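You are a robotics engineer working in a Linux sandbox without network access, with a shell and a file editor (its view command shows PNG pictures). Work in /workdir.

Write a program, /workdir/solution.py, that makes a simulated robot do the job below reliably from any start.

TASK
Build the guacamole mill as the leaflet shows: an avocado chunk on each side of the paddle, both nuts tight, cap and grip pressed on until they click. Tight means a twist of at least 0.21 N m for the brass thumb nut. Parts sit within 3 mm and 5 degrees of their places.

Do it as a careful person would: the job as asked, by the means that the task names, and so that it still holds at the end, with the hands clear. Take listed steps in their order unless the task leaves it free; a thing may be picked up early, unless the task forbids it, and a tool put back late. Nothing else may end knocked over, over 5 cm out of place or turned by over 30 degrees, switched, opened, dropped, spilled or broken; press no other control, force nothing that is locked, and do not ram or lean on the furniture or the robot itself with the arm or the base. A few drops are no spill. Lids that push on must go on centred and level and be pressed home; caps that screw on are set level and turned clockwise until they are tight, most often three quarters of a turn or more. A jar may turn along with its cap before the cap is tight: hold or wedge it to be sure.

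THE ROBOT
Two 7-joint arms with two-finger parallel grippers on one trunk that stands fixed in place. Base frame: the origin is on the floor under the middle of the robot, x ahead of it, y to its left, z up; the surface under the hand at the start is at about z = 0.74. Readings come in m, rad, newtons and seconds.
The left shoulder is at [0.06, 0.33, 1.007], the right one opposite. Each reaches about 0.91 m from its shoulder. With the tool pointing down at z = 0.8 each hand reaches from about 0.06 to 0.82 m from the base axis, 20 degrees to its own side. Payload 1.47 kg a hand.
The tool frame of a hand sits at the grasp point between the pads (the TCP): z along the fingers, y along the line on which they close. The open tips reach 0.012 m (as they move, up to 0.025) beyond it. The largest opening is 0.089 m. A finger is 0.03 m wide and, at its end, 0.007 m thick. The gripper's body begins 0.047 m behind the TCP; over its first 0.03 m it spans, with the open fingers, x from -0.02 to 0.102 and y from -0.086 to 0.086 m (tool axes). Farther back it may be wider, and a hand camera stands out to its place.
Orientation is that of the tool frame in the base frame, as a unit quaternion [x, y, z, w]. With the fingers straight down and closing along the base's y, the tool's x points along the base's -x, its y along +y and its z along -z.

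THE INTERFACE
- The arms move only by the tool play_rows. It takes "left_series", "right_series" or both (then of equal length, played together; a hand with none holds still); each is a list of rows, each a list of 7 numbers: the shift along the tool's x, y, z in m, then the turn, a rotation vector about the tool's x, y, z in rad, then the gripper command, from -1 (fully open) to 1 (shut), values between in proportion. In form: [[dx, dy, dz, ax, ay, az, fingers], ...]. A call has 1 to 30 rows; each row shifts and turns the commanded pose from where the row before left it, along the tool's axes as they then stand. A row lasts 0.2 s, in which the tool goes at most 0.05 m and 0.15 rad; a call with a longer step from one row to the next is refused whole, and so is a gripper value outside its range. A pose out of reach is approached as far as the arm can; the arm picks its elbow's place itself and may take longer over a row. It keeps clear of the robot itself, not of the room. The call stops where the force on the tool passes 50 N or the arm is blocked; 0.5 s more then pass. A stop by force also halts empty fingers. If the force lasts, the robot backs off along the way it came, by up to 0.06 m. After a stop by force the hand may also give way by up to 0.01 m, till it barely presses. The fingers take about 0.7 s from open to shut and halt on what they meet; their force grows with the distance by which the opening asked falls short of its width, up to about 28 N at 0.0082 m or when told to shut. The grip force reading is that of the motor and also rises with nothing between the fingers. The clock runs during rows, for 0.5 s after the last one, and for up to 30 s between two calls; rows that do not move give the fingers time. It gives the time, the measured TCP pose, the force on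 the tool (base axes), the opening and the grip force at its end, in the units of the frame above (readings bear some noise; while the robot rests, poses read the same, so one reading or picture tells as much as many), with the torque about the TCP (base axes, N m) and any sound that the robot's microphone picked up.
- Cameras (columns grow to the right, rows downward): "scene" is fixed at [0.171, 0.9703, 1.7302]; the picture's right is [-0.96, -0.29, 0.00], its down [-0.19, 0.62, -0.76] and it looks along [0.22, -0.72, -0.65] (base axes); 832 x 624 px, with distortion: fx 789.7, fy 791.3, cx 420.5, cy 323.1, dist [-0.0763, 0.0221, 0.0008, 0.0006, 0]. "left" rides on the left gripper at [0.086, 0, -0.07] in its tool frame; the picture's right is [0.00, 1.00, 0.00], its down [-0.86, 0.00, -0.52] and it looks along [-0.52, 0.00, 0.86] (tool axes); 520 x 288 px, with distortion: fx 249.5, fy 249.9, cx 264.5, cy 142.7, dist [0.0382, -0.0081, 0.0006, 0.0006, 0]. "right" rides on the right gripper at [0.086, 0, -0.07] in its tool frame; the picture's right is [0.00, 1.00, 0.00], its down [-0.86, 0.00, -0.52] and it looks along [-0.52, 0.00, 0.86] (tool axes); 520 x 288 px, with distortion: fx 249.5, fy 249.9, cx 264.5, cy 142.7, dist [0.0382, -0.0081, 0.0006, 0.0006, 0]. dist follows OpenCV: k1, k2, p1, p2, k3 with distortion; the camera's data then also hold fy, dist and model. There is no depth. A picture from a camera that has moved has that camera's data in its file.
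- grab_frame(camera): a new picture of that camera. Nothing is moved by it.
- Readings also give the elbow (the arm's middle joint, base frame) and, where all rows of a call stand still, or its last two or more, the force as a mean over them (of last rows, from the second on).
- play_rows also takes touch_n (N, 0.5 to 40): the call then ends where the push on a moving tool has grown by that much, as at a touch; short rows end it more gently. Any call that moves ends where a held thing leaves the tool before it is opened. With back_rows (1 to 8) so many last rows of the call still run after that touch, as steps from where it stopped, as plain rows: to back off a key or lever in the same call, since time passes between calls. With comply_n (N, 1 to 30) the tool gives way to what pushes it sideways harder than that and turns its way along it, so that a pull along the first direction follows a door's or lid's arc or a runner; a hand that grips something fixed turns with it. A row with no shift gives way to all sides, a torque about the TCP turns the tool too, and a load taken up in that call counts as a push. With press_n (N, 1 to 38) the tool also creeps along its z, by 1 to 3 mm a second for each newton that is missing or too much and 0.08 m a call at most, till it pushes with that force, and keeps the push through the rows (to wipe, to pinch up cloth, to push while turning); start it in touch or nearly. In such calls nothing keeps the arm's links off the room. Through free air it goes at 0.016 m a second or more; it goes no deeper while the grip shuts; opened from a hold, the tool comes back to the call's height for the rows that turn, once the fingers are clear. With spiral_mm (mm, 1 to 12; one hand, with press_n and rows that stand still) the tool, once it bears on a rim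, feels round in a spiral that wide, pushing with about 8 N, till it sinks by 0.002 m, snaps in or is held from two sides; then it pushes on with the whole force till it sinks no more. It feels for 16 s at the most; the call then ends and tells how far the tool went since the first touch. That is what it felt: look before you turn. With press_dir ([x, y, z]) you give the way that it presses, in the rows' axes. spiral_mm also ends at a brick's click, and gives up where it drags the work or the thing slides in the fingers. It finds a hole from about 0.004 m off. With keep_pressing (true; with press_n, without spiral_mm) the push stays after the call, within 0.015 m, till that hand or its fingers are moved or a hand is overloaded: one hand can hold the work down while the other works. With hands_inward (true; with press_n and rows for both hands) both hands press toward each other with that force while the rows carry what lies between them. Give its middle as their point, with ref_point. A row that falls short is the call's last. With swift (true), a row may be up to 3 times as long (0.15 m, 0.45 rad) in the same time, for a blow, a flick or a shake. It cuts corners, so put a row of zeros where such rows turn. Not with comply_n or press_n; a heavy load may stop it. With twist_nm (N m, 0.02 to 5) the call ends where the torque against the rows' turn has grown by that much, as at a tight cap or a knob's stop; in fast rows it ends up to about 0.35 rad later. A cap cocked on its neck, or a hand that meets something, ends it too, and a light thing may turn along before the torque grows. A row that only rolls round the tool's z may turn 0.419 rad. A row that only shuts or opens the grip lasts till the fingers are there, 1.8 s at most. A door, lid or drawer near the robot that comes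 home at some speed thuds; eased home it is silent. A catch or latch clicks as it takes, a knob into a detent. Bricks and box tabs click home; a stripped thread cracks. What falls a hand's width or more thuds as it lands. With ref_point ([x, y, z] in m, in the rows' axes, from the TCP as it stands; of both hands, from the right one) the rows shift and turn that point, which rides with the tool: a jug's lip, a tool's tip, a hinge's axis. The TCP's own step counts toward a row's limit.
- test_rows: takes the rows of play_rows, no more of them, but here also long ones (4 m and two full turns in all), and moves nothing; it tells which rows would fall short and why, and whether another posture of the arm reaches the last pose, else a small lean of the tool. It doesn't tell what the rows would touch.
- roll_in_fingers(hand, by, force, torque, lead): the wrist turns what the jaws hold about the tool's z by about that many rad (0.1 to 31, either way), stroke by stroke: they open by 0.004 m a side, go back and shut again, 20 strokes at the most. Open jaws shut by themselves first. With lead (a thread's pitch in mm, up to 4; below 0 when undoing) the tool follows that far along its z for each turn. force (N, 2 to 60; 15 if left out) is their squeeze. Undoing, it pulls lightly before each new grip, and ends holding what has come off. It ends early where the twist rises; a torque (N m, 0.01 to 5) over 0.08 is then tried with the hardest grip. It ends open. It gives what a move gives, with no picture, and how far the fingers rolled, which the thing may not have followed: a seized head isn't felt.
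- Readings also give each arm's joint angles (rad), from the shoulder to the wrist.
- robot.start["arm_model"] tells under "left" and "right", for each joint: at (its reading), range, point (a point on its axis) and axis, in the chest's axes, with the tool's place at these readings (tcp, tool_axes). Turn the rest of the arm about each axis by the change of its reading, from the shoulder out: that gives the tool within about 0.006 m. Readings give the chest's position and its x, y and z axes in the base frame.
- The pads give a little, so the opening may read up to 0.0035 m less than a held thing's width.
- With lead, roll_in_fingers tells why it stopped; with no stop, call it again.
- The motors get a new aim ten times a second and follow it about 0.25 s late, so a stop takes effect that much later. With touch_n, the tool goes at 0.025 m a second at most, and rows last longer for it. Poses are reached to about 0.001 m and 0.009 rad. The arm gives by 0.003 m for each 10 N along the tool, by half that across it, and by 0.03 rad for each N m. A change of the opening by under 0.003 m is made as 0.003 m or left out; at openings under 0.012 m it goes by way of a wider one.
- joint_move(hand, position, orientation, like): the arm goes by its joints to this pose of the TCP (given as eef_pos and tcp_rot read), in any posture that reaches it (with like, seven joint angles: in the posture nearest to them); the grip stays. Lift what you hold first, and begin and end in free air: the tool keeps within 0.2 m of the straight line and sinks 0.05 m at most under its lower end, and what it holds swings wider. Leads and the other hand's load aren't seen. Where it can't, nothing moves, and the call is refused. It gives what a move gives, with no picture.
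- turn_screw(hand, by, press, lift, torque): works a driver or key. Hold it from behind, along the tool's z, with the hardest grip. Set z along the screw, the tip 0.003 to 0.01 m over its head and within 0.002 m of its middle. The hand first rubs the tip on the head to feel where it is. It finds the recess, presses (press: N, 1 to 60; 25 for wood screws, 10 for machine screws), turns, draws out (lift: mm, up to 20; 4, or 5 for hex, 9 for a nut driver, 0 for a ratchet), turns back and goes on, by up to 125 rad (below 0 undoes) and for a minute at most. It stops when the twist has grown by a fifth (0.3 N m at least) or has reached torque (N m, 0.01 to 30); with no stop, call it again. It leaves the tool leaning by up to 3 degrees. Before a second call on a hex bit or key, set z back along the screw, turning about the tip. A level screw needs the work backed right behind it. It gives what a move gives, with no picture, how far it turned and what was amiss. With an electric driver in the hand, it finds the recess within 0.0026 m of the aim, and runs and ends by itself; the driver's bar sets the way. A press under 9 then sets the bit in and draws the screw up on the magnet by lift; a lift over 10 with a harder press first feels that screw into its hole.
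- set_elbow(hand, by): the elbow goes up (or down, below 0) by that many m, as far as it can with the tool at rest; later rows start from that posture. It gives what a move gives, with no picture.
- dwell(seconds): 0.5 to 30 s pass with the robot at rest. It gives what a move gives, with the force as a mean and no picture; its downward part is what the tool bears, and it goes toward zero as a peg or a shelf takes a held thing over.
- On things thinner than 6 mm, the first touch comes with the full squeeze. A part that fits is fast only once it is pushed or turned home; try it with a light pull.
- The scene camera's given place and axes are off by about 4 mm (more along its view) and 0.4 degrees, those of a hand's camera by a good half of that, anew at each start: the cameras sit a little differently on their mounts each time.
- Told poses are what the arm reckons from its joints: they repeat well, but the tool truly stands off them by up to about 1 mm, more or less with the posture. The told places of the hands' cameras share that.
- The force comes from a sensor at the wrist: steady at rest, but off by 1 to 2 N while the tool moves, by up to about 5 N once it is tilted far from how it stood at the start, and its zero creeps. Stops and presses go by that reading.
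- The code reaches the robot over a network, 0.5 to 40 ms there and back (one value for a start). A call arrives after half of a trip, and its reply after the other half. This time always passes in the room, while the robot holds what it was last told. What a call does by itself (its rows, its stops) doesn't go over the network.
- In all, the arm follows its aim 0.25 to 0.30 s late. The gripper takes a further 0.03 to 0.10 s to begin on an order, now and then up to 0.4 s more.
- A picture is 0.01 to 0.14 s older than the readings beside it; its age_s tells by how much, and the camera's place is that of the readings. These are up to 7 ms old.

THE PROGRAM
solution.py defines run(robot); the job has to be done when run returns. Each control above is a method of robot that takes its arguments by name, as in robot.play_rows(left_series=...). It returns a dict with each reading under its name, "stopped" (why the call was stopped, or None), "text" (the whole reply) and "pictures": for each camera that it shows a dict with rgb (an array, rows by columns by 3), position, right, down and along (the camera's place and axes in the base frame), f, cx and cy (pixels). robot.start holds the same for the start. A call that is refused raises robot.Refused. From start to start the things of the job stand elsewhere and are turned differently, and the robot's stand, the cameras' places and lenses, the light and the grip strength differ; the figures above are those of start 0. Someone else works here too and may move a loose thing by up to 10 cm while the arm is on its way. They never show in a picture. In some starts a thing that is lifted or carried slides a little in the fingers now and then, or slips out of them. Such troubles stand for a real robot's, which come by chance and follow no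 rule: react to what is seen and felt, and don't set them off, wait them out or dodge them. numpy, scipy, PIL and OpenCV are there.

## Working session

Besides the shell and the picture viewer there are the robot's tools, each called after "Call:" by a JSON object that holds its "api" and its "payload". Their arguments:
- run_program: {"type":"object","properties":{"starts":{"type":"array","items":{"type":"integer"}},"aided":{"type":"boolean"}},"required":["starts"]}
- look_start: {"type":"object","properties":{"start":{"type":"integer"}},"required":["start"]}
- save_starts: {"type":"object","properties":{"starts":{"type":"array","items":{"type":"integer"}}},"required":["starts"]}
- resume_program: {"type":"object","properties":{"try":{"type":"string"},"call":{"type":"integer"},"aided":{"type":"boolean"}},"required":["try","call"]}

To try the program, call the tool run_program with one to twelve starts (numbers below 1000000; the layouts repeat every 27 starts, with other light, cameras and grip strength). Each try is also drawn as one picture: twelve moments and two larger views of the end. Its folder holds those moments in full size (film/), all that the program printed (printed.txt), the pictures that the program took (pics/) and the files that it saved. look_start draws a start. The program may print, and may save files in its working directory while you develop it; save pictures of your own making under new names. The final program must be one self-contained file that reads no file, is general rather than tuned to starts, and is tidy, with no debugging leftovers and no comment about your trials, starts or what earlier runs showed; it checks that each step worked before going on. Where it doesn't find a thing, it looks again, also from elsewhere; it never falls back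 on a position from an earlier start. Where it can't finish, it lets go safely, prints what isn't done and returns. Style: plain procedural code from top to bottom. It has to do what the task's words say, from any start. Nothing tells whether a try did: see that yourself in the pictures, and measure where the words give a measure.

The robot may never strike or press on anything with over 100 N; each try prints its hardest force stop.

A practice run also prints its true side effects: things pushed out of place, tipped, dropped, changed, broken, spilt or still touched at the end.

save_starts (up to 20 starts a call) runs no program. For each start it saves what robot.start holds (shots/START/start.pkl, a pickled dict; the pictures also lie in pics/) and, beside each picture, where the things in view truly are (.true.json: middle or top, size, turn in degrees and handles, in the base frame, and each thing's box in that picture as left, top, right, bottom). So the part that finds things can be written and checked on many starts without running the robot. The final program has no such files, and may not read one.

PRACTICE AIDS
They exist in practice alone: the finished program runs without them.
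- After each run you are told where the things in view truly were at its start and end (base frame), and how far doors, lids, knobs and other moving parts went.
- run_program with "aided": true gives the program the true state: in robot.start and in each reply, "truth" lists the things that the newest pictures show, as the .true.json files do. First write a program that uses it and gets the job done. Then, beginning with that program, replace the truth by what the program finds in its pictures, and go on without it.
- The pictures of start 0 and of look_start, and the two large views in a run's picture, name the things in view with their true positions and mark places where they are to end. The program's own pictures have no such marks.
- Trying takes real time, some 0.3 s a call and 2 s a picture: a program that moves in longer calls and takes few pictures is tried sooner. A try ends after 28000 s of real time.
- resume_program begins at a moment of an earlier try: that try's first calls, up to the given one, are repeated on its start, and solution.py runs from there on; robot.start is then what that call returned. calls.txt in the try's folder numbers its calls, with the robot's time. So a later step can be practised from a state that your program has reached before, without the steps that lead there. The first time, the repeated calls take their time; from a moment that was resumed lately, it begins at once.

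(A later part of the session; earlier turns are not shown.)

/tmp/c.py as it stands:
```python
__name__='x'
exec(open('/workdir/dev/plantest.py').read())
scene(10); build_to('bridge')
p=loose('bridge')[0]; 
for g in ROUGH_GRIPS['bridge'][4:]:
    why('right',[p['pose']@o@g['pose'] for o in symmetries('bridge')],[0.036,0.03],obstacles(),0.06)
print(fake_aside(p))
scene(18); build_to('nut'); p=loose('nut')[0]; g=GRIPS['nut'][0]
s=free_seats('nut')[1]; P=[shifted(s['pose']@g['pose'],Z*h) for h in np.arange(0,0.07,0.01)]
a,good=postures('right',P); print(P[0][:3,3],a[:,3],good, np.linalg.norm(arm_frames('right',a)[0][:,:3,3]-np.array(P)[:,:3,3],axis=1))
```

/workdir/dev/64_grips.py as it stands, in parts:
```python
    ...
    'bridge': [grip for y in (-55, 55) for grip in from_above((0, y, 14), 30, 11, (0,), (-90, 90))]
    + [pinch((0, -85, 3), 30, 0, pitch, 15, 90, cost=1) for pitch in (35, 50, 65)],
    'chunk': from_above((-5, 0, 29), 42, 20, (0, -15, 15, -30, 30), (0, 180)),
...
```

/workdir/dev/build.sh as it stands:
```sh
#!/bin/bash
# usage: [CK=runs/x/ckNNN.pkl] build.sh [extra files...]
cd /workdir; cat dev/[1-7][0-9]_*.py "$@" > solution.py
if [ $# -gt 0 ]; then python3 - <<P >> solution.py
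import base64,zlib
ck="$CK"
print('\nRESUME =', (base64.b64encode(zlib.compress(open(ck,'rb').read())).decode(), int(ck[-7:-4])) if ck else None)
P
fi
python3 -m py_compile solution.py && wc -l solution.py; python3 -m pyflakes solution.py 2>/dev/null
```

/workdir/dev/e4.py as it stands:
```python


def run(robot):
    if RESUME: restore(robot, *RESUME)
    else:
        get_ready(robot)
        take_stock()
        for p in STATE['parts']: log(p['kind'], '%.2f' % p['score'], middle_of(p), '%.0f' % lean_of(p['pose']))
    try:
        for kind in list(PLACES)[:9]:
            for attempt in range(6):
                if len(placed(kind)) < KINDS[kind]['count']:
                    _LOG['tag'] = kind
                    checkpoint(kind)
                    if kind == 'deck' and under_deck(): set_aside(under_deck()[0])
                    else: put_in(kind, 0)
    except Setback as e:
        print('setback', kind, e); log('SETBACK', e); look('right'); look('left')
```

```bash
cd /workdir; sed -i 's/pinch((0, -85, 3), 30, 0, pitch, 15, 90, cost=1) for pitch in (35, 50, 65)/pinch((0, -85, 3), 30, 0, pitch, -15, 90, cost=1) for pitch in (25, 35, 50)/' dev/64_grips.py; python3 /tmp/c.py;  dev/build.sh dev/dbg.py dev/e4.py
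```

```text
   hd   91 tilt 25 True True [ 0.19  0.26  0.    2.32  0.77  0.64 -2.04] dq 0.14 arm 0.032 head 0.0120 gap 0.0000 box 6
   hd  -89 tilt 25 True True [ 0.75  0.64  0.    1.65 -0.35  1.17  2.49] dq 0.12 arm 0.032 head 0.0120 gap 0.0000 box 7
   hd   91 tilt 35 True True [ 0.1   0.29  0.    2.3   0.97  0.77 -2.28] dq 0.15 arm 0.039 head 0.0120 gap 0.0000 box 6
   hd  -89 tilt 35 True True [ 0.81  0.77  0.    1.47 -0.42  1.38  2.54] dq 0.11 arm 0.038 head 0.0120 gap 0.0000 box 7
   hd   91 tilt 50 False False [-0.2   0.85  0.    1.78 -2.12 -1.07  0.58] dq 0.14 arm 0.038 head 0.0120 gap 0.0013 box 6
   hd  -89 tilt 50 True True [ 0.88  1.02  0.    1.12 -0.53  1.72  2.55] dq 0.09 arm 0.054 head 0.0120 gap 0.0000 box 7
 bridge>[-99 360]
[ 0.655  -0.008   0.9622] [0.8354 0.7858 0.7262 0.6499 0.5298 0.3997 0.4012 0.5302] [ True  True  True False False False False False] [0.     0.     0.     0.     0.     0.0014 0.0037 0.0091]
1500 solution.py
```

Call:
{"api": "run_program", "payload": {"starts": [6,10,19,1], "aided": true}}

```text
start 6: the program ran to its end; ended at 199 s after 119 calls; force stops 0; side effects: none; picture: runs/013_start6/film.png
truly, at the start (base frame, m): mill base middle [0.459, -0.153, 0.852], turned -91.0 degrees; little blue bowl middle [0.481, -0.373, 0.78], turned -91.0 degrees; long spacer middle [0.578, -0.222, 0.777], turned -138.0 degrees; short spacer middle [0.38, -0.57, 0.782], turned 115.0 degrees; long spacer middle [0.511, -0.498, 0.789], turned 63.0 degrees; short spacer middle [0.323, -0.511, 0.782], turned -170.0 degrees; hopper deck middle [0.482, 0.137, 0.767], turned -91.0 degrees; steel hopper middle [0.305, 0.263, 0.785], turned 130.0 degrees; sieve disc middle [0.256, 0.058, 0.761], turned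 97.0 degrees; mashing paddle middle [0.37, -0.497, 0.816], turned -91.0 degrees; peeled avocado chunk middle [0.363, -0.352, 0.766], turned -91.0 degrees; peeled avocado chunk middle [0.293, -0.351, 0.766], turned -91.0 degrees; bearing bridge middle [0.339, -0.151, 0.768], turned -91.0 degrees; black crank middle [0.275, -0.082, 0.777], turned -91.0 degrees; brass thumb nut middle [0.325, -0.44, 0.759], turned -111.0 degrees; brass thumb nut middle [0.444, -0.582, 0.759], turned -123.0 degrees
truly, at the end (base frame, m): mill base middle [0.459, -0.153, 0.852], turned -91.0 degrees; little blue bowl middle [0.483, -0.37, 0.78], turned -91.0 degrees; long spacer middle [0.457, -0.245, 0.811], turned -133.0 degrees; long spacer middle [0.46, -0.061, 0.811], turned 106.0 degrees; short spacer middle [0.323, -0.511, 0.782], turned -170.0 degrees; hopper deck middle [0.482, 0.137, 0.767], turned -91.0 degrees; steel hopper middle [0.305, 0.263, 0.785], turned 130.0 degrees; sieve disc middle [0.256, 0.058, 0.761], turned 97.0 degrees; mashing paddle middle [0.37, -0.497, 0.816], turned -91.0 degrees; peeled avocado chunk middle [0.363, -0.352, 0.766], turned -91.0 degrees; peeled avocado chunk middle [0.293, -0.351, 0.766], turned -91.0 degrees; bearing bridge middle [0.339, -0.151, 0.768], turned -91.0 degrees; black crank middle [0.275, -0.082, 0.777], turned -91.0 degrees; brass thumb nut middle [0.325, -0.44, 0.759], turned -111.0 degrees; brass thumb nut middle [0.444, -0.582, 0.759], turned -123.0 degrees; brass shaft cap middle [0.359, -0.296, 0.761], turned 114.0 degrees
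setback bowl the fingers did not close on the bowl as they should

start 10: the program ran to its end; ended at 188 s after 118 calls; force stops 0; side effects: none; picture: runs/013_start10/film.png
truly, at the start (base frame, m): mill base middle [0.613, -0.1, 0.852], turned -89.0 degrees; little blue bowl middle [0.661, -0.302, 0.78], turned 13.0 degrees; long spacer middle [0.72, -0.416, 0.789], turned 176.0 degrees; short spacer middle [0.523, -0.355, 0.782], turned -6.0 degrees; long spacer middle [0.601, -0.463, 0.789], turned 8.0 degrees; short spacer middle [0.41, -0.387, 0.782], turned 1.0 degrees; hopper deck middle [0.627, 0.19, 0.767], turned -89.0 degrees; steel hopper middle [0.452, 0.267, 0.785], turned 177.0 degrees; sieve disc middle [0.459, 0.101, 0.761], turned -89.0 degrees; mashing paddle middle [0.536, -0.447, 0.816], turned -89.0 degrees; peeled avocado chunk middle [0.524, -0.302, 0.766], turned -89.0 degrees; peeled avocado chunk middle [0.454, -0.304, 0.766], turned -89.0 degrees; bearing bridge middle [0.493, -0.103, 0.768], turned -89.0 degrees; black crank middle [0.427, -0.035, 0.777], turned -89.0 degrees; brass thumb nut middle [0.431, -0.497, 0.759], turned 14.0 degrees; brass thumb nut middle [0.481, -0.439, 0.759], turned 54.0 degrees
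truly, at the end (base frame, m): mill base middle [0.614, -0.1, 0.852], turned -89.0 degrees; little blue bowl middle [0.662, -0.306, 0.78], turned 12.0 degrees; long spacer middle [0.612, -0.008, 0.811], turned -163.0 degrees; short spacer middle [0.523, -0.355, 0.782], turned -6.0 degrees; long spacer middle [0.616, -0.192, 0.811], turned 68.0 degrees; short spacer middle [0.41, -0.387, 0.782], turned 1.0 degrees; hopper deck middle [0.627, 0.19, 0.767], turned -89.0 degrees; steel hopper middle [0.452, 0.267, 0.785], turned 177.0 degrees; sieve disc middle [0.459, 0.101, 0.761], turned -89.0 degrees; mashing paddle middle [0.536, -0.447, 0.816], turned -89.0 degrees; peeled avocado chunk middle [0.524, -0.302, 0.766], turned -89.0 degrees; peeled avocado chunk middle [0.454, -0.304, 0.766], turned -89.0 degrees; bearing bridge middle [0.493, -0.103, 0.768], turned -89.0 degrees; black crank middle [0.427, -0.035, 0.777], turned -89.0 degrees; brass thumb nut middle [0.481, -0.439, 0.759], turned 54.0 degrees; brass shaft cap middle [0.391, -0.199, 0.761], turned 53.0 degrees
setback bowl the fingers did not close on the bowl as they should

start 19: the program ran to its end; ended at 144 s after 90 calls; force stops 0; side effects: none; picture: runs/013_start19/film.png
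truly, at the start (base frame, m): mill base middle [0.565, -0.1, 0.852], turned -90.0 degrees; little blue bowl middle [0.59, -0.32, 0.78], turned -90.0 degrees; long spacer middle [0.631, -0.418, 0.789], turned -170.0 degrees; short spacer middle [0.428, -0.411, 0.782], turned 72.0 degrees; long spacer middle [0.584, -0.527, 0.789], turned -116.0 degrees; short spacer middle [0.558, -0.466, 0.782], turned -6.0 degrees; hopper deck middle [0.585, 0.19, 0.767], turned -90.0 degrees; steel hopper middle [0.413, 0.274, 0.785], turned -98.0 degrees; sieve disc middle [0.368, 0.096, 0.761], turned 141.0 degrees; mashing paddle middle [0.48, -0.445, 0.816], turned -90.0 degrees; peeled avocado chunk middle [0.471, -0.3, 0.766], turned -90.0 degrees; peeled avocado chunk middle [0.401, -0.3, 0.766], turned -90.0 degrees; bearing bridge middle [0.445, -0.1, 0.768], turned -90.0 degrees; black crank middle [0.38, -0.031, 0.777], turned -90.0 degrees; brass thumb nut middle [0.407, -0.503, 0.759], turned -160.0 degrees; brass thumb nut middle [0.366, -0.452, 0.759], turned 5.0 degrees
truly, at the end (base frame, m): mill base middle [0.564, -0.1, 0.852], turned -90.0 degrees; little blue bowl middle [0.592, -0.318, 0.78], turned -89.0 degrees; long spacer middle [0.566, -0.192, 0.811], turned -134.0 degrees; short spacer middle [0.428, -0.411, 0.782], turned 72.0 degrees; long spacer middle [0.565, -0.008, 0.811], turned -48.0 degrees; hopper deck middle [0.585, 0.19, 0.767], turned -90.0 degrees; steel hopper middle [0.413, 0.274, 0.785], turned -98.0 degrees; sieve disc middle [0.368, 0.096, 0.761], turned 141.0 degrees; mashing paddle middle [0.48, -0.445, 0.816], turned -90.0 degrees; peeled avocado chunk middle [0.471, -0.3, 0.766], turned -90.0 degrees; peeled avocado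 chunk middle [0.401, -0.3, 0.766], turned -90.0 degrees; bearing bridge middle [0.445, -0.1, 0.768], turned -90.0 degrees; black crank middle [0.38, -0.031, 0.777], turned -90.0 degrees; brass thumb nut middle [0.407, -0.503, 0.759], turned -160.0 degrees; brass thumb nut middle [0.366, -0.452, 0.759], turned 5.0 degrees; brass shaft cap middle [0.346, -0.131, 0.761], turned 156.0 degrees
setback bowl the fingers did not close on the bowl as they should

start 1: the program ran to its end; ended at 208 s after 121 calls; force stops 0; side effects: none; picture: runs/013_start1/film.png
truly, at the start (base frame, m): mill base middle [0.564, -0.042, 0.852], turned -91.0 degrees; little blue bowl middle [0.586, -0.262, 0.78], turned -91.0 degrees; long spacer middle [0.652, -0.375, 0.789], turned 166.0 degrees; short spacer middle [0.38, -0.291, 0.782], turned -165.0 degrees; long spacer middle [0.439, -0.461, 0.789], turned -133.0 degrees; short spacer middle [0.481, -0.309, 0.782], turned -48.0 degrees; hopper deck middle [0.587, 0.248, 0.767], turned -91.0 degrees; steel hopper middle [0.418, 0.31, 0.785], turned -91.0 degrees; sieve disc middle [0.416, 0.165, 0.761], turned -91.0 degrees; mashing paddle middle [0.474, -0.386, 0.816], turned -91.0 degrees; peeled avocado chunk middle [0.468, -0.241, 0.766], turned -91.0 degrees; peeled avocado chunk middle [0.398, -0.24, 0.766], turned -91.0 degrees; bearing bridge middle [0.444, -0.04, 0.768], turned -91.0 degrees; black crank middle [0.38, 0.029, 0.777], turned -91.0 degrees; brass thumb nut middle [0.326, -0.333, 0.752], turned 25.0 degrees; brass thumb nut middle [0.558, -0.404, 0.759], turned -177.0 degrees
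truly, at the end (base frame, m): mill base middle [0.564, -0.042, 0.852], turned -90.0 degrees; little blue bowl middle [0.584, -0.261, 0.78], turned -92.0 degrees; long spacer middle [0.563, -0.134, 0.811], turned 164.0 degrees; short spacer middle [0.38, -0.291, 0.782], turned -165.0 degrees; long spacer middle [0.565, 0.05, 0.811], turned -93.0 degrees; short spacer middle [0.481, -0.309, 0.782], turned -48.0 degrees; hopper deck middle [0.587, 0.248, 0.767], turned -91.0 degrees; steel hopper middle [0.418, 0.31, 0.785], turned -91.0 degrees; sieve disc middle [0.416, 0.165, 0.761], turned -91.0 degrees; mashing paddle middle [0.474, -0.386, 0.816], turned -91.0 degrees; peeled avocado chunk middle [0.468, -0.241, 0.766], turned -91.0 degrees; peeled avocado chunk middle [0.398, -0.24, 0.766], turned -91.0 degrees; bearing bridge middle [0.444, -0.04, 0.768], turned -91.0 degrees; black crank middle [0.38, 0.029, 0.777], turned -91.0 degrees; brass thumb nut middle [0.326, -0.333, 0.752], turned 24.0 degrees; brass shaft cap middle [0.343, -0.034, 0.761], turned 102.0 degrees
setback bowl the fingers did not close on the bowl as they should
```

```bash
cd /workdir; sed -n '/=====/,$p' runs/013_start6/log.txt | cut -c1-190; for s in 10 19 1; do echo; sed -n '/=====/,$p' runs/013_start$s/log.txt | grep -v '#[0-9]* \(look\|join\)' | grep -v '#.* play .  \[' | cut -c1-170; done
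```

```text
  32.4 ===== long spacer checkpoint 18
  40.4 #19 join l  [0.2593 0.5606 1.1402] F [-0.2, 0.2, 0.0] T [-0.01, -0.03, 0.0] w 0.0889 0.0  
  43.1 #20 join r  [ 0.4782 -0.479   0.9022] F [0.3, -0.3, 0.3] T [0.01, 0.05, 0.0] w 0.0889 0.1  
  43.1 #21 look right
  43.1 close look long spacer [(0.91, array([ 0.511 , -0.4977,  0.789 ]), 0), (0.85, array([ 0.2742, -0.0802,  0.7621]), 90)]
  43.1 plan right 1.33 0.041999999999999996 tool lean 0
  45.5 #22 play r  [ 0.4784 -0.4785  0.9219] F [0.2, -0.4, 0.3] T [0.03, 0.06, 0.01] w 0.0889 0.0  
  47.3 #23 join r  [ 0.4213 -0.1526  1.0075] F [0.4, -0.2, 0.1] T [-0.02, 0.06, 0.01] w 0.0889 0.1  
  48.7 #24 play r  [ 0.4221 -0.153   0.8874] F [0.4, 0.1, -0.1] T [-0.06, 0.05, 0.0] w 0.0889 0.0  
  48.7 #25 look right
  48.7 measure base 0.85 [ 0.4589 -0.1533  0.752 ] [-0.0003 -0.0006 -0.0001] -0.6
  50.2 #26 play r  [ 0.4217 -0.1532  1.0085] F [0.1, -0.1, 0.1] T [-0.03, 0.01, 0.0] w 0.0889 0.0  
  52.2 #27 join r  [ 0.5109 -0.4979  0.891 ] F [0.1, -0.2, -0.1] T [0.01, 0.01, 0.0] w 0.0889 0.0  
  53.4 #28 play r  [ 0.5108 -0.4976  0.891 ] F [0.2, 0.0, 0.1] T [0.01, 0.03, 0.0] w 0.0416 0.1  
  53.4 #29 look right
  53.4 hover long spacer 0.99 [ 0.0001  0.0001 -0.0002] 0
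  54.4 #30 play r  [ 0.5112 -0.4977  0.8758] F [0.2, -0.1, -0.1] T [0.02, 0.02, 0.01] w 0.0416 0.0  
  56.3 #31 play r {'touch_n': 4} [ 0.5111 -0.4972  0.8505] F [0.2, -0.1, 0.1] T [0.01, 0.03, 0.0] w 0.0416 0.0  
  58.3 #32 play r {'touch_n': 4} [ 0.5109 -0.4977  0.8304] F [0.1, -0.1, 0.1] T [0.02, 0.02, 0.0] w 0.0416 0.0  
  59.5 #33 play r  [ 0.511  -0.4975  0.8306] F [0.2, 0.1, -0.1] T [0.01, 0.04, 0.0] w 0.0185 28.1  
  59.5 #34 look right
  59.5 in hand 0.76 [ 0.0005  0.0001 -0.0001] [ 0.1373 -0.4783  0.0022]
  60.8 #35 play r  [ 0.5111 -0.4977  0.8419] F [0.2, 0.0, -0.4] T [-0.01, 0.03, -0.01] w 0.0185 27.5  
  62.2 #36 play r  [ 0.5113 -0.4973  0.8907] F [0.2, -0.1, -0.3] T [0.0, 0.03, -0.01] w 0.0185 27.7  
  65.3 #37 join r  [ 0.4601 -0.062   1.0681] F [0.3, 0.0, -0.3] T [0.01, 0.05, 0.0] w 0.0185 27.9  
  66.8 #38 play r  [ 0.4594 -0.061   1.0484] F [0.2, 0.1, -0.2] T [-0.02, 0.03, 0.0] w 0.0185 27.7  
  66.8 #39 look right
  66.8 in hand 0.67 [ 0.      0.0001 -0.0001] [ 0.0215 -0.0201  0.0107]
  66.8 in hand 0.68 [ 0.0001  0.0001 -0.0003] [0.0182 0.0475 0.0262]
  68.0 #40 play r  [ 0.46   -0.0611  1.0378] F [0.2, 0.1, -0.2] T [-0.01, 0.03, 0.01] w 0.0185 27.7  
  68.0 over [0.0003 0.0004 0.1244] [0.0299 0.1217 0.1192]
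  74.6 #41 play r {'touch_n': 4} [ 0.46   -0.0604  0.9341] F [0.3, -0.1, -0.2] T [0.02, 0.04, 0.0] w 0.0185 28.0  
  76.7 #42 play r {'touch_n': 4} [ 0.4603 -0.0605  0.9135] F [-2.2, -1.1, 0.1] T [-0.1, 0.17, -0.01] w 0.0185 27.8  
  76.7 height 0.0001 [0.0006 0.0009]
  77.7 #43 play r  [ 0.4606 -0.0604  0.9136] F [0.4, 0.0, 0.0] T [0.0, 0.05, 0.0] w 0.0275 0.0  
  79.3 #44 play r  [ 0.4607 -0.0606  0.9336] F [0.2, 0.2, -0.1] T [-0.02, 0.04, -0.01] w 0.0275 0.1  
  81.0 #45 play r  [ 0.4596 -0.061   1.0484] F [0.0, -0.1, 0.1] T [0.02, 0.0, 0.01] w 0.0275 0.0  
  83.2 #46 join r  [ 0.4219 -0.1537  0.8879] F [0.4, -0.2, 0.0] T [-0.02, 0.04, 0.0] w 0.0275 0.0  
  83.2 #47 look right
  83.2 measure base 0.85 [ 0.4589 -0.153   0.752 ] [-0.      0.0003 -0.    ] -0.6
  83.2 measure long spacer 0.72 [ 0.4603 -0.062   0.774 ] [-0.0002 -0.0019 -0.    ] 29.4
  83.2 ===== long spacer checkpoint 47
  87.3 #48 join r  [ 0.2748 -0.1176  0.8755] F [0.0, 0.1, -0.3] T [0.01, -0.03, 0.01] w 0.0275 0.1  
  87.3 #49 look right
  87.3 close look long spacer []
  89.3 #50 join r  [ 0.3279 -0.2375  1.0385] F [0.0, 0.3, -0.2] T [-0.02, -0.01, 0.01] w 0.0275 0.1  
  90.4 #51 play r  [ 0.3278 -0.2375  1.0375] F [0.1, 0.1, -0.3] T [0.01, -0.01, 0.02] w 0.0884 0.1  
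  90.4 #52 look right
  92.0 #53 join r  [ 0.4346 -0.3905  1.038 ] F [0.3, 0.2, -0.1] T [0.0, 0.01, 0.02] w 0.0884 0.0  
  92.0 #54 look right
  97.2 #55 join r  [ 0.3223 -0.4123  1.0379] F [0.4, -0.4, 0.1] T [0.06, 0.05, -0.04] w 0.0884 0.0  
  97.2 #56 look right
  99.4 #57 join r  [ 0.4805 -0.476   1.0379] F [0.4, -0.3, 0.0] T [0.05, 0.07, -0.05] w 0.0884 0.0  
  99.4 #58 look right
 103.0 #59 join r  [ 0.2601 -0.3496  1.1399] F [0.4, -0.2, -0.1] T [0.02, 0.05, 0.0] w 0.0884 0.1  
 106.6 #60 join l  [0.3379 0.1718 1.0373] F [-0.2, -0.1, -0.1] T [0.01, -0.02, 0.01] w 0.0889 0.0  
 106.6 #61 look left
 111.7 #62 join l  [0.3942 0.0854 1.0378] F [-0.2, -0.4, -0.1] T [0.04, -0.02, -0.01] w 0.0889 0.0  
 111.7 #63 look left
 114.7 #64 join l  [0.2597 0.5604 1.1395] F [0.3, 0.1, -0.5] T [0.01, 0.04, 0.01] w 0.0889 0.1  
 117.2 #65 join r  [ 0.274  -0.1189  0.8752] F [0.1, 0.0, -0.2] T [0.02, -0.01, 0.02] w 0.0884 0.1  
 117.2 #66 look right
 117.2 close look long spacer [(0.43, array([ 0.2749, -0.0591,  0.7895]), 0)]
 119.1 #67 join r  [ 0.3901 -0.1694  1.0376] F [0.0, 0.0, -0.3] T [0.02, -0.02, 0.02] w 0.0884 0.1  
 119.1 #68 look right
 121.1 #69 join r  [ 0.4956 -0.3212  1.0376] F [0.3, 0.1, -0.2] T [0.0, 0.02, 0.05] w 0.0884 0.0  
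 121.1 #70 look right
 126.5 #71 join r  [ 0.3839 -0.3439  1.0379] F [0.6, -0.3, 0.1] T [0.05, 0.08, -0.05] w 0.0884 0.1  
 126.5 #72 look right
 128.1 #73 join r  [ 0.5419 -0.4084  1.0378] F [0.4, -0.5, 0.3] T [0.09, 0.07, -0.04] w 0.0884 0.2  
 128.1 #74 look right
 131.0 #75 join r  [ 0.2598 -0.3494  1.1398] F [0.4, -0.1, 0.0] T [0.01, 0.07, 0.0] w 0.0884 0.0  
 134.3 #76 join l  [0.3994 0.2406 1.0373] F [0.0, -0.1, 0.0] T [0.01, 0.01, 0.02] w 0.0889 0.1  
 134.3 #77 look left
 139.5 #78 join l  [0.4556 0.1542 1.0376] F [-0.5, -0.4, 0.0] T [0.06, -0.06, 0.02] w 0.0889 0.1  
 139.5 #79 look left
 143.0 #80 join l  [0.2595 0.5603 1.1399] F [-0.1, -0.2, 0.0] T [0.04, -0.01, 0.01] w 0.0889 0.1  
 146.8 #81 join r  [ 0.5603 -0.1905  0.9113] F [0.3, -0.2, -0.1] T [0.01, 0.04, -0.02] w 0.0884 0.0  
 147.6 #82 play r  [ 0.5594 -0.1902  0.8903] F [0.4, -0.2, -0.1] T [0.01, 0.05, -0.03] w 0.0884 0.0  
 147.6 #83 look right
 147.6 close look long spacer [(0.92, array([ 0.5788, -0.2225,  0.7775]), 0)]
 147.6 plan right 1.33 0.041999999999999996 tool lean 0
 151.6 #84 join r  [ 0.5793 -0.2224  0.8797] F [0.1, 0.0, -0.1] T [0.01, 0.02, 0.0] w 0.0884 0.0  
 152.8 #85 play r  [ 0.5789 -0.2225  0.8794] F [0.3, -0.1, -0.2] T [0.02, 0.05, 0.0] w 0.0416 0.0  
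 152.8 #86 look right
 152.8 hover long spacer 0.98 [ 0.0001  0.0001 -0.0002] 0
 153.8 #87 play r  [ 0.5788 -0.2227  0.8645] F [0.3, 0.1, -0.2] T [-0.01, 0.04, 0.0] w 0.0416 0.1  
 155.7 #88 play r {'touch_n': 4} [ 0.5781 -0.2226  0.8389] F [0.3, 0.1, -0.1] T [-0.01, 0.05, 0.0] w 0.0416 0.2  
 157.7 #89 play r {'touch_n': 4} [ 0.5783 -0.2227  0.8185] F [0.2, 0.0, -0.1] T [0.0, 0.03, 0.0] w 0.0416 0.2  
 158.8 #90 play r  [ 0.5782 -0.2227  0.8185] F [0.2, 0.0, 0.0] T [0.01, 0.03, 0.0] w 0.02 27.8  
 158.8 #91 look right
 158.8 in hand 0.79 [ 0.0001 -0.0001 -0.0001] [-0.0792 -0.5253 -0.0069]
 160.2 #92 play r  [ 0.5781 -0.223   0.831 ] F [0.4, 0.0, -0.4] T [0.0, 0.04, 0.0] w 0.02 28.5  
 161.6 #93 play r  [ 0.5786 -0.2229  0.879 ] F [0.4, -0.1, -0.3] T [0.01, 0.06, 0.0] w 0.02 27.8  
 163.5 #94 join r  [ 0.4561 -0.2451  1.0933] F [0.2, -0.1, -0.4] T [0.03, 0.03, 0.0] w 0.02 28.0  
 164.4 #95 play r  [ 0.4568 -0.2456  1.0474] F [0.3, -0.1, -0.1] T [0.01, 0.05, 0.01] w 0.02 27.8  
 164.4 #96 look right
 164.4 in hand 0.9 [ 0.0001 -0.0002  0.    ] [-0.2233 -0.126   0.0108]
 164.4 in hand 0.89 [ 0.0001 -0.0002  0.0001] [-0.2185 -0.1661  0.028 ]
 165.8 #97 play r  [ 0.4574 -0.2454  1.0361] F [0.3, 0.0, -0.2] T [0.01, 0.03, 0.0] w 0.02 27.8  
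 165.8 over [0.0009 0.0002 0.1234] [ 0.2267 -0.0697 -0.0127]
 172.1 #98 play r {'touch_n': 4} [ 0.4581 -0.2452  0.9416] F [-0.8, 0.6, -0.5] T [0.02, 0.07, 0.0] w 0.02 28.0 stopped in row 29 (right hand): TOUCH {'stopped in row 29 (right hand)': "the f
 172.1 height 0.0289 [0.0016 0.0004]
 174.7 #99 play r {'touch_n': 4} [ 0.4581 -0.2456  0.9136] F [-1.4, 2.2, 0.8] T [0.04, 0.09, 0.0] w 0.02 28.1  
 174.7 height 0.0009 [ 0.0016 -0.    ]
 175.7 #100 play r  [ 0.4585 -0.246   0.9135] F [0.5, -0.1, 0.1] T [0.01, 0.07, -0.01] w 0.0279 0.0  
 177.2 #101 play r  [ 0.4591 -0.2457  0.9337] F [0.4, 0.1, -0.2] T [-0.02, 0.05, -0.01] w 0.0279 0.0  
 179.0 #102 play r  [ 0.4589 -0.2454  1.0477] F [0.3, -0.1, -0.3] T [0.01, 0.04, 0.0] w 0.0279 0.1  
 180.9 #103 join r  [ 0.4209 -0.153   0.9672] F [0.4, 0.1, -0.2] T [-0.05, 0.04, -0.01] w 0.0279 0.0  
 182.3 #104 play r  [ 0.4219 -0.1529  0.888 ] F [0.7, -0.4, 0.0] T [0.0, 0.08, 0.03] w 0.0279 0.0  
 182.3 #105 look right
 182.3 measure base 0.84 [ 0.4592 -0.1527  0.7519] [ 0.0004  0.0003 -0.    ] -0.5
 182.3 measure long spacer 0.69 [ 0.4605 -0.0617  0.7739] [-0.0001 -0.     -0.    ] 29.5
 182.3 measure long spacer 0.76 [ 0.4576 -0.2443  0.7739] [-0.0024  0.0005 -0.    ] 14.5
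 182.3 ===== bowl checkpoint 105
 184.1 #106 play r  [ 0.4212 -0.1529  1.0082] F [0.4, -0.2, -0.3] T [-0.01, 0.02, 0.01] w 0.0279 0.1  
 186.1 #107 join r  [ 0.4409 -0.3766  0.9975] F [0.4, 0.0, -0.2] T [-0.04, 0.03, -0.01] w 0.0279 0.1  
 187.2 #108 play r  [ 0.4403 -0.3754  0.9176] F [0.1, -0.2, -0.2] T [-0.02, 0.0, 0.01] w 0.0279 0.0  
 187.2 #109 look right
 187.2 close look bowl [(0.93, array([ 0.4814, -0.3733,  0.7794]), 0)]
 187.2 plan right 1.04 0.024999999999999998 tool lean 7
 190.0 #110 join r  [ 0.5111 -0.3193  0.8721] F [0.4, 0.0, 0.0] T [0.01, 0.05, -0.01] w 0.0279 0.1  
 191.3 #111 play r  [ 0.5109 -0.3194  0.8722] F [0.3, 0.0, 0.0] T [0.01, 0.05, -0.01] w 0.0249 0.1  
 191.3 #112 look right
 191.3 hover bowl 0.58 [ 0.0002  0.0001 -0.0004] 0
 192.3 #113 play r  [ 0.5114 -0.3189  0.8566] F [0.3, 0.0, -0.1] T [0.0, 0.05, 0.0] w 0.0249 0.1  
 194.3 #114 play r {'touch_n': 4} [ 0.5116 -0.3186  0.8326] F [0.5, -0.2, 0.0] T [0.02, 0.07, -0.01] w 0.0249 0.1  
 196.2 #115 play r {'touch_n': 4} [ 0.5118 -0.3186  0.8125] F [0.2, 0.0, 0.0] T [0.01, 0.04, -0.01] w 0.0249 0.1  
 197.4 #116 play r  [ 0.5119 -0.3194  0.8138] F [-0.5, -1.5, 3.1] T [-0.34, 0.29, -0.03] w 0.0079 28.4  
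 198.6 #117 play r  [ 0.5114 -0.3185  0.8129] F [0.4, -0.1, 0.1] T [0.03, 0.05, -0.02] w 0.0253 0.0  
 198.6 SETBACK the fingers did not close on the bowl as they should
 198.6 #118 look right
 198.6 #119 look left

  29.4 ===== long spacer checkpoint 18
  39.5 close look long spacer [(0.91, array([ 0.7201, -0.4167,  0.7895]), 0), (0.88, array([ 0.4268, -0.0338,  0.7619]), 90)]
  39.5 plan right 1.33 0.041999999999999996 tool lean 0
  44.9 measure base 0.83 [ 0.6139 -0.1019  0.752 ] [ 0.0004 -0.0001  0.    ] 1.3
  49.5 hover long spacer 0.94 [ 0.     -0.0003 -0.0003] 0
  52.4 #30 play r {'touch_n': 4} [ 0.7202 -0.4169  0.8504] F [-0.1, 0.3, 0.4] T [-0.05, -0.02, 0.0] w 0.0416 0.1  
  54.3 #31 play r {'touch_n': 4} [ 0.7206 -0.417   0.8304] F [-0.1, -0.1, 0.3] T [0.01, -0.02, 0.0] w 0.0416 0.1  
  55.4 in hand 0.8 [ 0.0001 -0.0003 -0.0001] [-0.1715 -0.3824 -0.0052]
  61.0 in hand 0.79 [-0.0002 -0.     -0.    ] [-0.0296  0.1702  0.0004]
  61.0 in hand 0.79 [-0.0002 -0.      0.    ] [-0.0077  0.1357  0.0021]
  62.2 over [0.0011 0.0001 0.1231] [-0.0893 -0.4603  0.0251]
  65.0 #40 play r {'touch_n': 4} [ 0.6121 -0.0094  1.0125] F [-0.7, 0.9, -0.2] T [0.03, 0.04, 0.0] w 0.0199 28.1 stopped in row 12 (right hand): TOUCH {'stopped in row 12
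  65.0 height 0.0998 [0.0005 0.0005]
  71.0 #41 play r {'touch_n': 4} [ 0.6129 -0.0089  0.9129] F [-2.8, 1.8, 1.0] T [-0.02, -0.02, 0.0] w 0.0199 28.2  
  71.0 height 0.0002 [0.0013 0.001 ]
  77.6 measure base 0.86 [ 0.6139 -0.1015  0.752 ] [0.     0.0004 0.    ] 1.1
  77.6 measure long spacer 0.67 [ 0.6121 -0.0093  0.774 ] [-0.0013 -0.0007 -0.    ] 31.1
  77.6 ===== long spacer checkpoint 46
  81.1 close look long spacer []
 110.7 close look long spacer []
 138.2 close look long spacer [(0.88, array([ 0.601 , -0.4638,  0.7895]), 0)]
 138.2 plan right 1.34 0.041999999999999996 tool lean 0
 142.3 hover long spacer 0.95 [ 0.     -0.0001 -0.0002] 0
 145.2 #86 play r {'touch_n': 4} [ 0.601  -0.4634  0.8505] F [-0.3, -0.2, 0.4] T [0.02, -0.05, 0.0] w 0.0416 0.1  
 147.2 #87 play r {'touch_n': 4} [ 0.6015 -0.4635  0.8304] F [-0.3, 0.1, 0.1] T [-0.02, -0.05, 0.0] w 0.0416 0.0  
 148.3 in hand 0.78 [-0.0002  0.0001 -0.0001] [ 0.0803 -0.1597  0.0058]
 155.0 in hand 0.69 [ 0.0004 -0.     -0.0004] [-0.0687 -0.4136  0.0006]
 155.0 in hand 0.69 [ 0.0005 -0.     -0.0006] [-0.0864 -0.358   0.0225]
 156.2 over [-0.0001  0.0016  0.1247] [ 0.1422 -0.0697  0.3185]
 163.0 #96 play r {'touch_n': 4} [ 0.6158 -0.1923  0.9377] F [-0.5, -1.4, -0.2] T [-0.01, -0.06, -0.01] w 0.0199 27.7 stopped in row 30 (right hand): TOUCH {'stopped in r
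 163.0 height 0.0246 [0.0004 0.0014]
 164.2 #97 play r {'touch_n': 4} [ 0.6161 -0.1922  0.9303] F [-0.3, -1.3, -0.4] T [-0.02, -0.02, -0.01] w 0.0199 28.3 stopped in row 4 (right hand): TOUCH {'stopped in ro
 164.2 height 0.0172 [0.0007 0.0015]
 166.2 #98 play r {'touch_n': 4} [ 0.6161 -0.1921  0.9138] F [-0.8, -2.7, 1.0] T [-0.06, -0.02, 0.0] w 0.0199 27.5  
 166.2 height 0.0007 [0.0007 0.0016]
 173.9 measure base 0.88 [ 0.6133 -0.1005  0.752 ] [-0.0006  0.0009 -0.    ] 1.3
 173.9 measure long spacer 0.67 [ 0.6113 -0.0085  0.7739] [-0.     -0.0002 -0.    ] 31.3
 173.9 measure long spacer 0.72 [ 0.6156 -0.1919  0.7739] [-0.0004 -0.0009 -0.    ] 16.3
 173.9 ===== bowl checkpoint 104
 178.1 close look bowl [(0.93, array([ 0.6604, -0.3028,  0.7796]), 0)]
 178.1 plan right 1.03 0.024999999999999998 tool lean 7
 181.3 hover bowl 0.71 [ 0.0003 -0.0003 -0.0005] 0
 184.2 #113 play r {'touch_n': 4} [ 0.653  -0.3649  0.832 ] F [-0.5, 0.0, 0.2] T [0.01, -0.06, -0.01] w 0.0249 0.0  
 186.2 #114 play r {'touch_n': 4} [ 0.6531 -0.365   0.8119] F [-0.3, -0.3, 0.2] T [0.05, -0.04, 0.0] w 0.0249 0.1  
 188.2 SETBACK the fingers did not close on the bowl as they should

  34.5 ===== long spacer checkpoint 18
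  45.5 close look long spacer [(0.9, array([ 0.5849, -0.5278,  0.7895]), 0), (0.81, array([ 0.6319, -0.4192,  0.7892]), 0)]
  45.5 plan right 1.34 0.041999999999999996 tool lean 0
  50.5 measure base 0.85 [ 0.5659 -0.1002  0.7519] [-0.0003 -0.0005 -0.    ] 0.1
  55.0 hover long spacer 0.81 [0.0004 0.0005 0.    ] 0
  58.0 #30 play r {'touch_n': 4} [ 0.5853 -0.527   0.8519] F [0.1, -0.1, -0.2] T [0.02, 0.02, 0.0] w 0.0416 0.1  
  60.0 #31 play r {'touch_n': 4} [ 0.5855 -0.527   0.8315] F [0.1, -0.1, -0.4] T [0.02, 0.01, 0.0] w 0.0416 0.0  
  61.1 in hand 0.6 [-0.0003 -0.0001 -0.0002] [-0.0177 -0.485   0.0061]
  68.3 in hand 0.65 [ 0.0004  0.0001 -0.0001] [ 0.0684 -0.4013  0.0065]
  68.3 in hand 0.65 [ 0.0005  0.0001 -0.0002] [ 0.0652 -0.409   0.0094]
  69.5 over [-0.0006 -0.0009  0.1236] [ 0.2411  0.2313 -0.0652]
  74.2 #41 play r {'touch_n': 4} [ 0.5642 -0.0088  0.9781] F [-0.4, 1.0, -0.7] T [0.07, 0.03, -0.01] w 0.0185 27.4 stopped in row 21 (right hand): TOUCH {'stopped in row 
  74.2 height 0.0645 [-0.001   0.0006]
  77.2 #42 play r {'touch_n': 4} [ 0.5639 -0.0086  0.9395] F [1.2, 2.3, -1.2] T [0.07, 0.0, -0.01] w 0.0185 27.8 stopped in row 12 (right hand): TOUCH {'stopped in row 12
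  77.2 height 0.0259 [-0.0014  0.0006]
  78.8 #43 play r {'touch_n': 4} [ 0.564  -0.0088  0.9264] F [0.0, 1.6, -0.9] T [0.0, 0.01, -0.01] w 0.0185 27.9 stopped in row 5 (right hand): TOUCH {'stopped in row 5 (
  78.8 height 0.0128 [-0.0014  0.0002]
  80.6 #44 play r {'touch_n': 4} [ 0.564  -0.0087  0.9153] F [-0.8, 2.6, 0.3] T [0.04, 0.0, 0.0] w 0.0185 27.7  
  80.6 height 0.0017 [-0.0012  0.0005]
  87.2 measure base 0.87 [ 0.5658 -0.1003  0.7519] [-0.0002 -0.0001 -0.    ] 0.3
  87.2 measure long spacer 0.7 [ 0.5658 -0.0087  0.7739] [ 0.0017 -0.0009 -0.    ] 30.3
  87.2 ===== long spacer checkpoint 49
  91.8 close look long spacer [(0.91, array([ 0.6323, -0.4186,  0.7895]), 0)]
  91.8 plan right 1.33 0.041999999999999996 tool lean 0
  95.6 hover long spacer 0.84 [ 0.0001  0.0002 -0.0003] 0
  98.6 #57 play r {'touch_n': 4} [ 0.6326 -0.4184  0.8515] F [0.2, -0.2, -0.2] T [0.05, 0.02, -0.01] w 0.0416 0.2  
 100.6 #58 play r {'touch_n': 4} [ 0.633  -0.4188  0.8314] F [0.0, -0.1, -0.6] T [0.02, -0.01, -0.01] w 0.0416 0.0  
 102.0 in hand 0.57 [ 0.0008 -0.0003 -0.    ] [-0.254  -0.2447  0.0019]
 108.8 in hand 0.63 [ 0.0001 -0.0002 -0.0001] [-0.1404 -0.1363 -0.0007]
 108.8 in hand 0.63 [ 0.0002 -0.0002 -0.0002] [-0.117  -0.0769 -0.0026]
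 110.0 over [0.0002 0.0016 0.1236] [ 0.2944 -0.1044  0.0898]
 116.6 #67 play r {'touch_n': 4} [ 0.5667 -0.1914  0.9336] F [0.1, 0.0, -0.5] T [0.01, 0.01, 0.0] w 0.0195 27.5  
 118.6 #68 play r {'touch_n': 4} [ 0.566  -0.192   0.9141] F [0.3, -0.1, -0.2] T [0.05, 0.0, 0.0] w 0.0195 28.1  
 118.6 height 0.0003 [-0.0008  0.0006]
 126.0 measure base 0.88 [ 0.5653 -0.1004  0.7519] [-0.0005 -0.0001 -0.    ] 0.3
 126.0 measure long spacer 0.71 [ 0.5653 -0.0092  0.7739] [-0.     -0.0004 -0.    ] 30.3
 126.0 measure long spacer 0.74 [ 0.5662 -0.1918  0.7739] [ 0.0011 -0.     -0.    ] 15.3
 126.0 ===== bowl checkpoint 74
 130.7 close look bowl [(0.92, array([ 0.5908, -0.3203,  0.7798]), 0)]
 130.7 plan right 1.02 0.024999999999999998 tool lean 7
 136.3 hover bowl 0.55 [ 0.0001  0.0001 -0.0004] 0
 139.3 #85 play r {'touch_n': 4} [ 0.6066 -0.2603  0.8323] F [-0.1, -0.2, -0.2] T [0.03, -0.03, 0.01] w 0.0244 0.0  
 141.3 #86 play r {'touch_n': 4} [ 0.6067 -0.2607  0.8123] F [0.1, 0.0, 0.0] T [0.01, 0.01, -0.01] w 0.0244 0.0  
 143.4 SETBACK the fingers did not close on the bowl as they should

  34.0 ===== long spacer checkpoint 17
  45.0 close look long spacer [(0.88, array([0.3791, 0.0312, 0.7622]), 90), (0.86, array([ 0.4396, -0.4618,  0.7891]), 0)]
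  45.0 plan right 1.33 0.041999999999999996 tool lean 0
  49.8 measure base 0.82 [ 0.5645 -0.0428  0.752 ] [ 0.0011  0.     -0.0001] -0.7
  56.0 hover long spacer 0.84 [ 0.     -0.0001 -0.0002] 0
  58.9 #30 play r {'touch_n': 4} [ 0.4404 -0.4617  0.8503] F [0.4, 0.3, -0.1] T [-0.06, 0.06, 0.01] w 0.0415 0.1  
  60.8 #31 play r {'touch_n': 4} [ 0.441  -0.4614  0.8303] F [0.3, 0.5, 0.0] T [-0.08, 0.04, 0.01] w 0.0415 0.0  
  62.0 in hand 0.47 [ 0.0003  0.0003 -0.0001] [ 0.1749 -0.2335 -0.0013]
  69.2 in hand 0.72 [ 0.0002  0.0001 -0.0005] [ 0.1516 -0.2496 -0.0092]
  69.2 in hand 0.72 [ 0.0003  0.0001 -0.0008] [ 0.1684 -0.1343 -0.0109]
  71.1 over [-0.0004 -0.0003  0.1241] [0.1034 0.2204 0.246 ]
  77.7 #40 play r {'touch_n': 4} [0.567  0.05   0.9331] F [0.3, -0.2, -0.3] T [0.03, 0.05, 0.01] w 0.0201 27.7  
  79.8 #41 play r {'touch_n': 4} [0.5669 0.05   0.9131] F [0.1, 0.2, -0.2] T [-0.03, 0.03, 0.01] w 0.0201 27.2  
  79.8 height -0.0002 [-0.0001  0.0005]
  87.0 measure base 0.83 [ 0.5643 -0.0425  0.7519] [-0.0002  0.0004 -0.    ] -0.7
  87.0 measure long spacer 0.67 [0.5657 0.0491 0.7739] [ 0.0004 -0.0009 -0.    ] 29.3
  87.0 ===== long spacer checkpoint 47
  89.0 close look long spacer []
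 122.8 close look long spacer [(0.4, array([0.3797, 0.0539, 0.7895]), 0)]
 155.4 close look long spacer [(0.89, array([ 0.6525, -0.3758,  0.7894]), 0)]
 155.4 plan right 1.33 0.041999999999999996 tool lean 0
 159.5 hover long spacer 0.97 [ 0.0002  0.0004 -0.0003] 0
 162.4 #87 play r {'touch_n': 4} [ 0.6524 -0.3748  0.8505] F [0.7, 0.2, 0.3] T [-0.04, 0.11, 0.02] w 0.0418 0.1  
 164.3 #88 play r {'touch_n': 4} [ 0.6524 -0.3751  0.8306] F [0.3, 0.1, 0.0] T [-0.02, 0.04, 0.01] w 0.0418 0.0  
 165.5 in hand 0.87 [ 0.0003  0.0006 -0.0001] [ 0.5675 -0.6118 -0.0035]
 170.6 in hand 0.64 [ 0.0001 -0.0001 -0.0001] [ 0.0114 -0.0362  0.0047]
 170.6 in hand 0.64 [ 0.0002 -0.0001 -0.0004] [ 0.0414  0.0846 -0.0022]
 171.8 over [0.0002 0.0001 0.1227] [-0.0794 -0.0177 -0.0435]
 178.1 #97 play r {'touch_n': 4} [ 0.5639 -0.1343  0.9488] F [0.5, -0.3, -0.5] T [-0.08, 0.12, 0.01] w 0.0192 28.2 stopped in row 29 (right hand): TOUCH {'stopped in row 
 178.1 height 0.0357 [0.0014 0.0005]
 179.6 #98 play r {'touch_n': 4} [ 0.5637 -0.1342  0.9369] F [0.2, -0.8, -0.1] T [-0.08, -0.01, 0.01] w 0.0192 28.2 stopped in row 5 (right hand): TOUCH {'stopped in row 
 179.6 height 0.0238 [0.0013 0.0004]
 181.1 #99 play r {'touch_n': 4} [ 0.5635 -0.134   0.9258] F [0.2, -0.6, -0.1] T [-0.1, 0.06, 0.01] w 0.0192 28.4 stopped in row 5 (right hand): TOUCH {'stopped in row 5 
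 181.1 height 0.0127 [0.001  0.0008]
 183.2 #100 play r {'touch_n': 4} [ 0.5639 -0.1341  0.9126] F [-0.2, -0.9, -0.4] T [-0.11, 0.03, 0.0] w 0.0192 27.7 stopped in row 6 (right hand): TOUCH {'stopped in row 
 183.2 height -0.0005 [0.0013 0.0005]
 190.5 measure base 0.83 [ 0.565  -0.0425  0.7519] [ 0.0007 -0.     -0.    ] -0.4
 190.5 measure long spacer 0.66 [0.566  0.0492 0.7739] [ 0.      0.0001 -0.    ] 29.6
 190.5 measure long spacer 0.73 [ 0.5634 -0.1346  0.7739] [-0.0021 -0.0006 -0.    ] 14.6
 190.5 ===== bowl checkpoint 106
 196.3 close look bowl [(0.92, array([ 0.5861, -0.2628,  0.7796]), 0)]
 196.3 plan right 1.01 0.024999999999999998 tool lean 7
 201.2 hover bowl 0.65 [-0.      0.0001 -0.0005] 0
 204.1 #116 play r {'touch_n': 4} [ 0.5393 -0.2224  0.8329] F [0.6, 0.1, -0.1] T [-0.02, 0.09, -0.01] w 0.0251 0.1  
 206.1 #117 play r {'touch_n': 4} [ 0.5394 -0.2229  0.8128] F [0.1, 0.4, 0.6] T [-0.06, 0.03, 0.0] w 0.0251 0.0  
 208.1 SETBACK the fingers did not close on the bowl as they should
```

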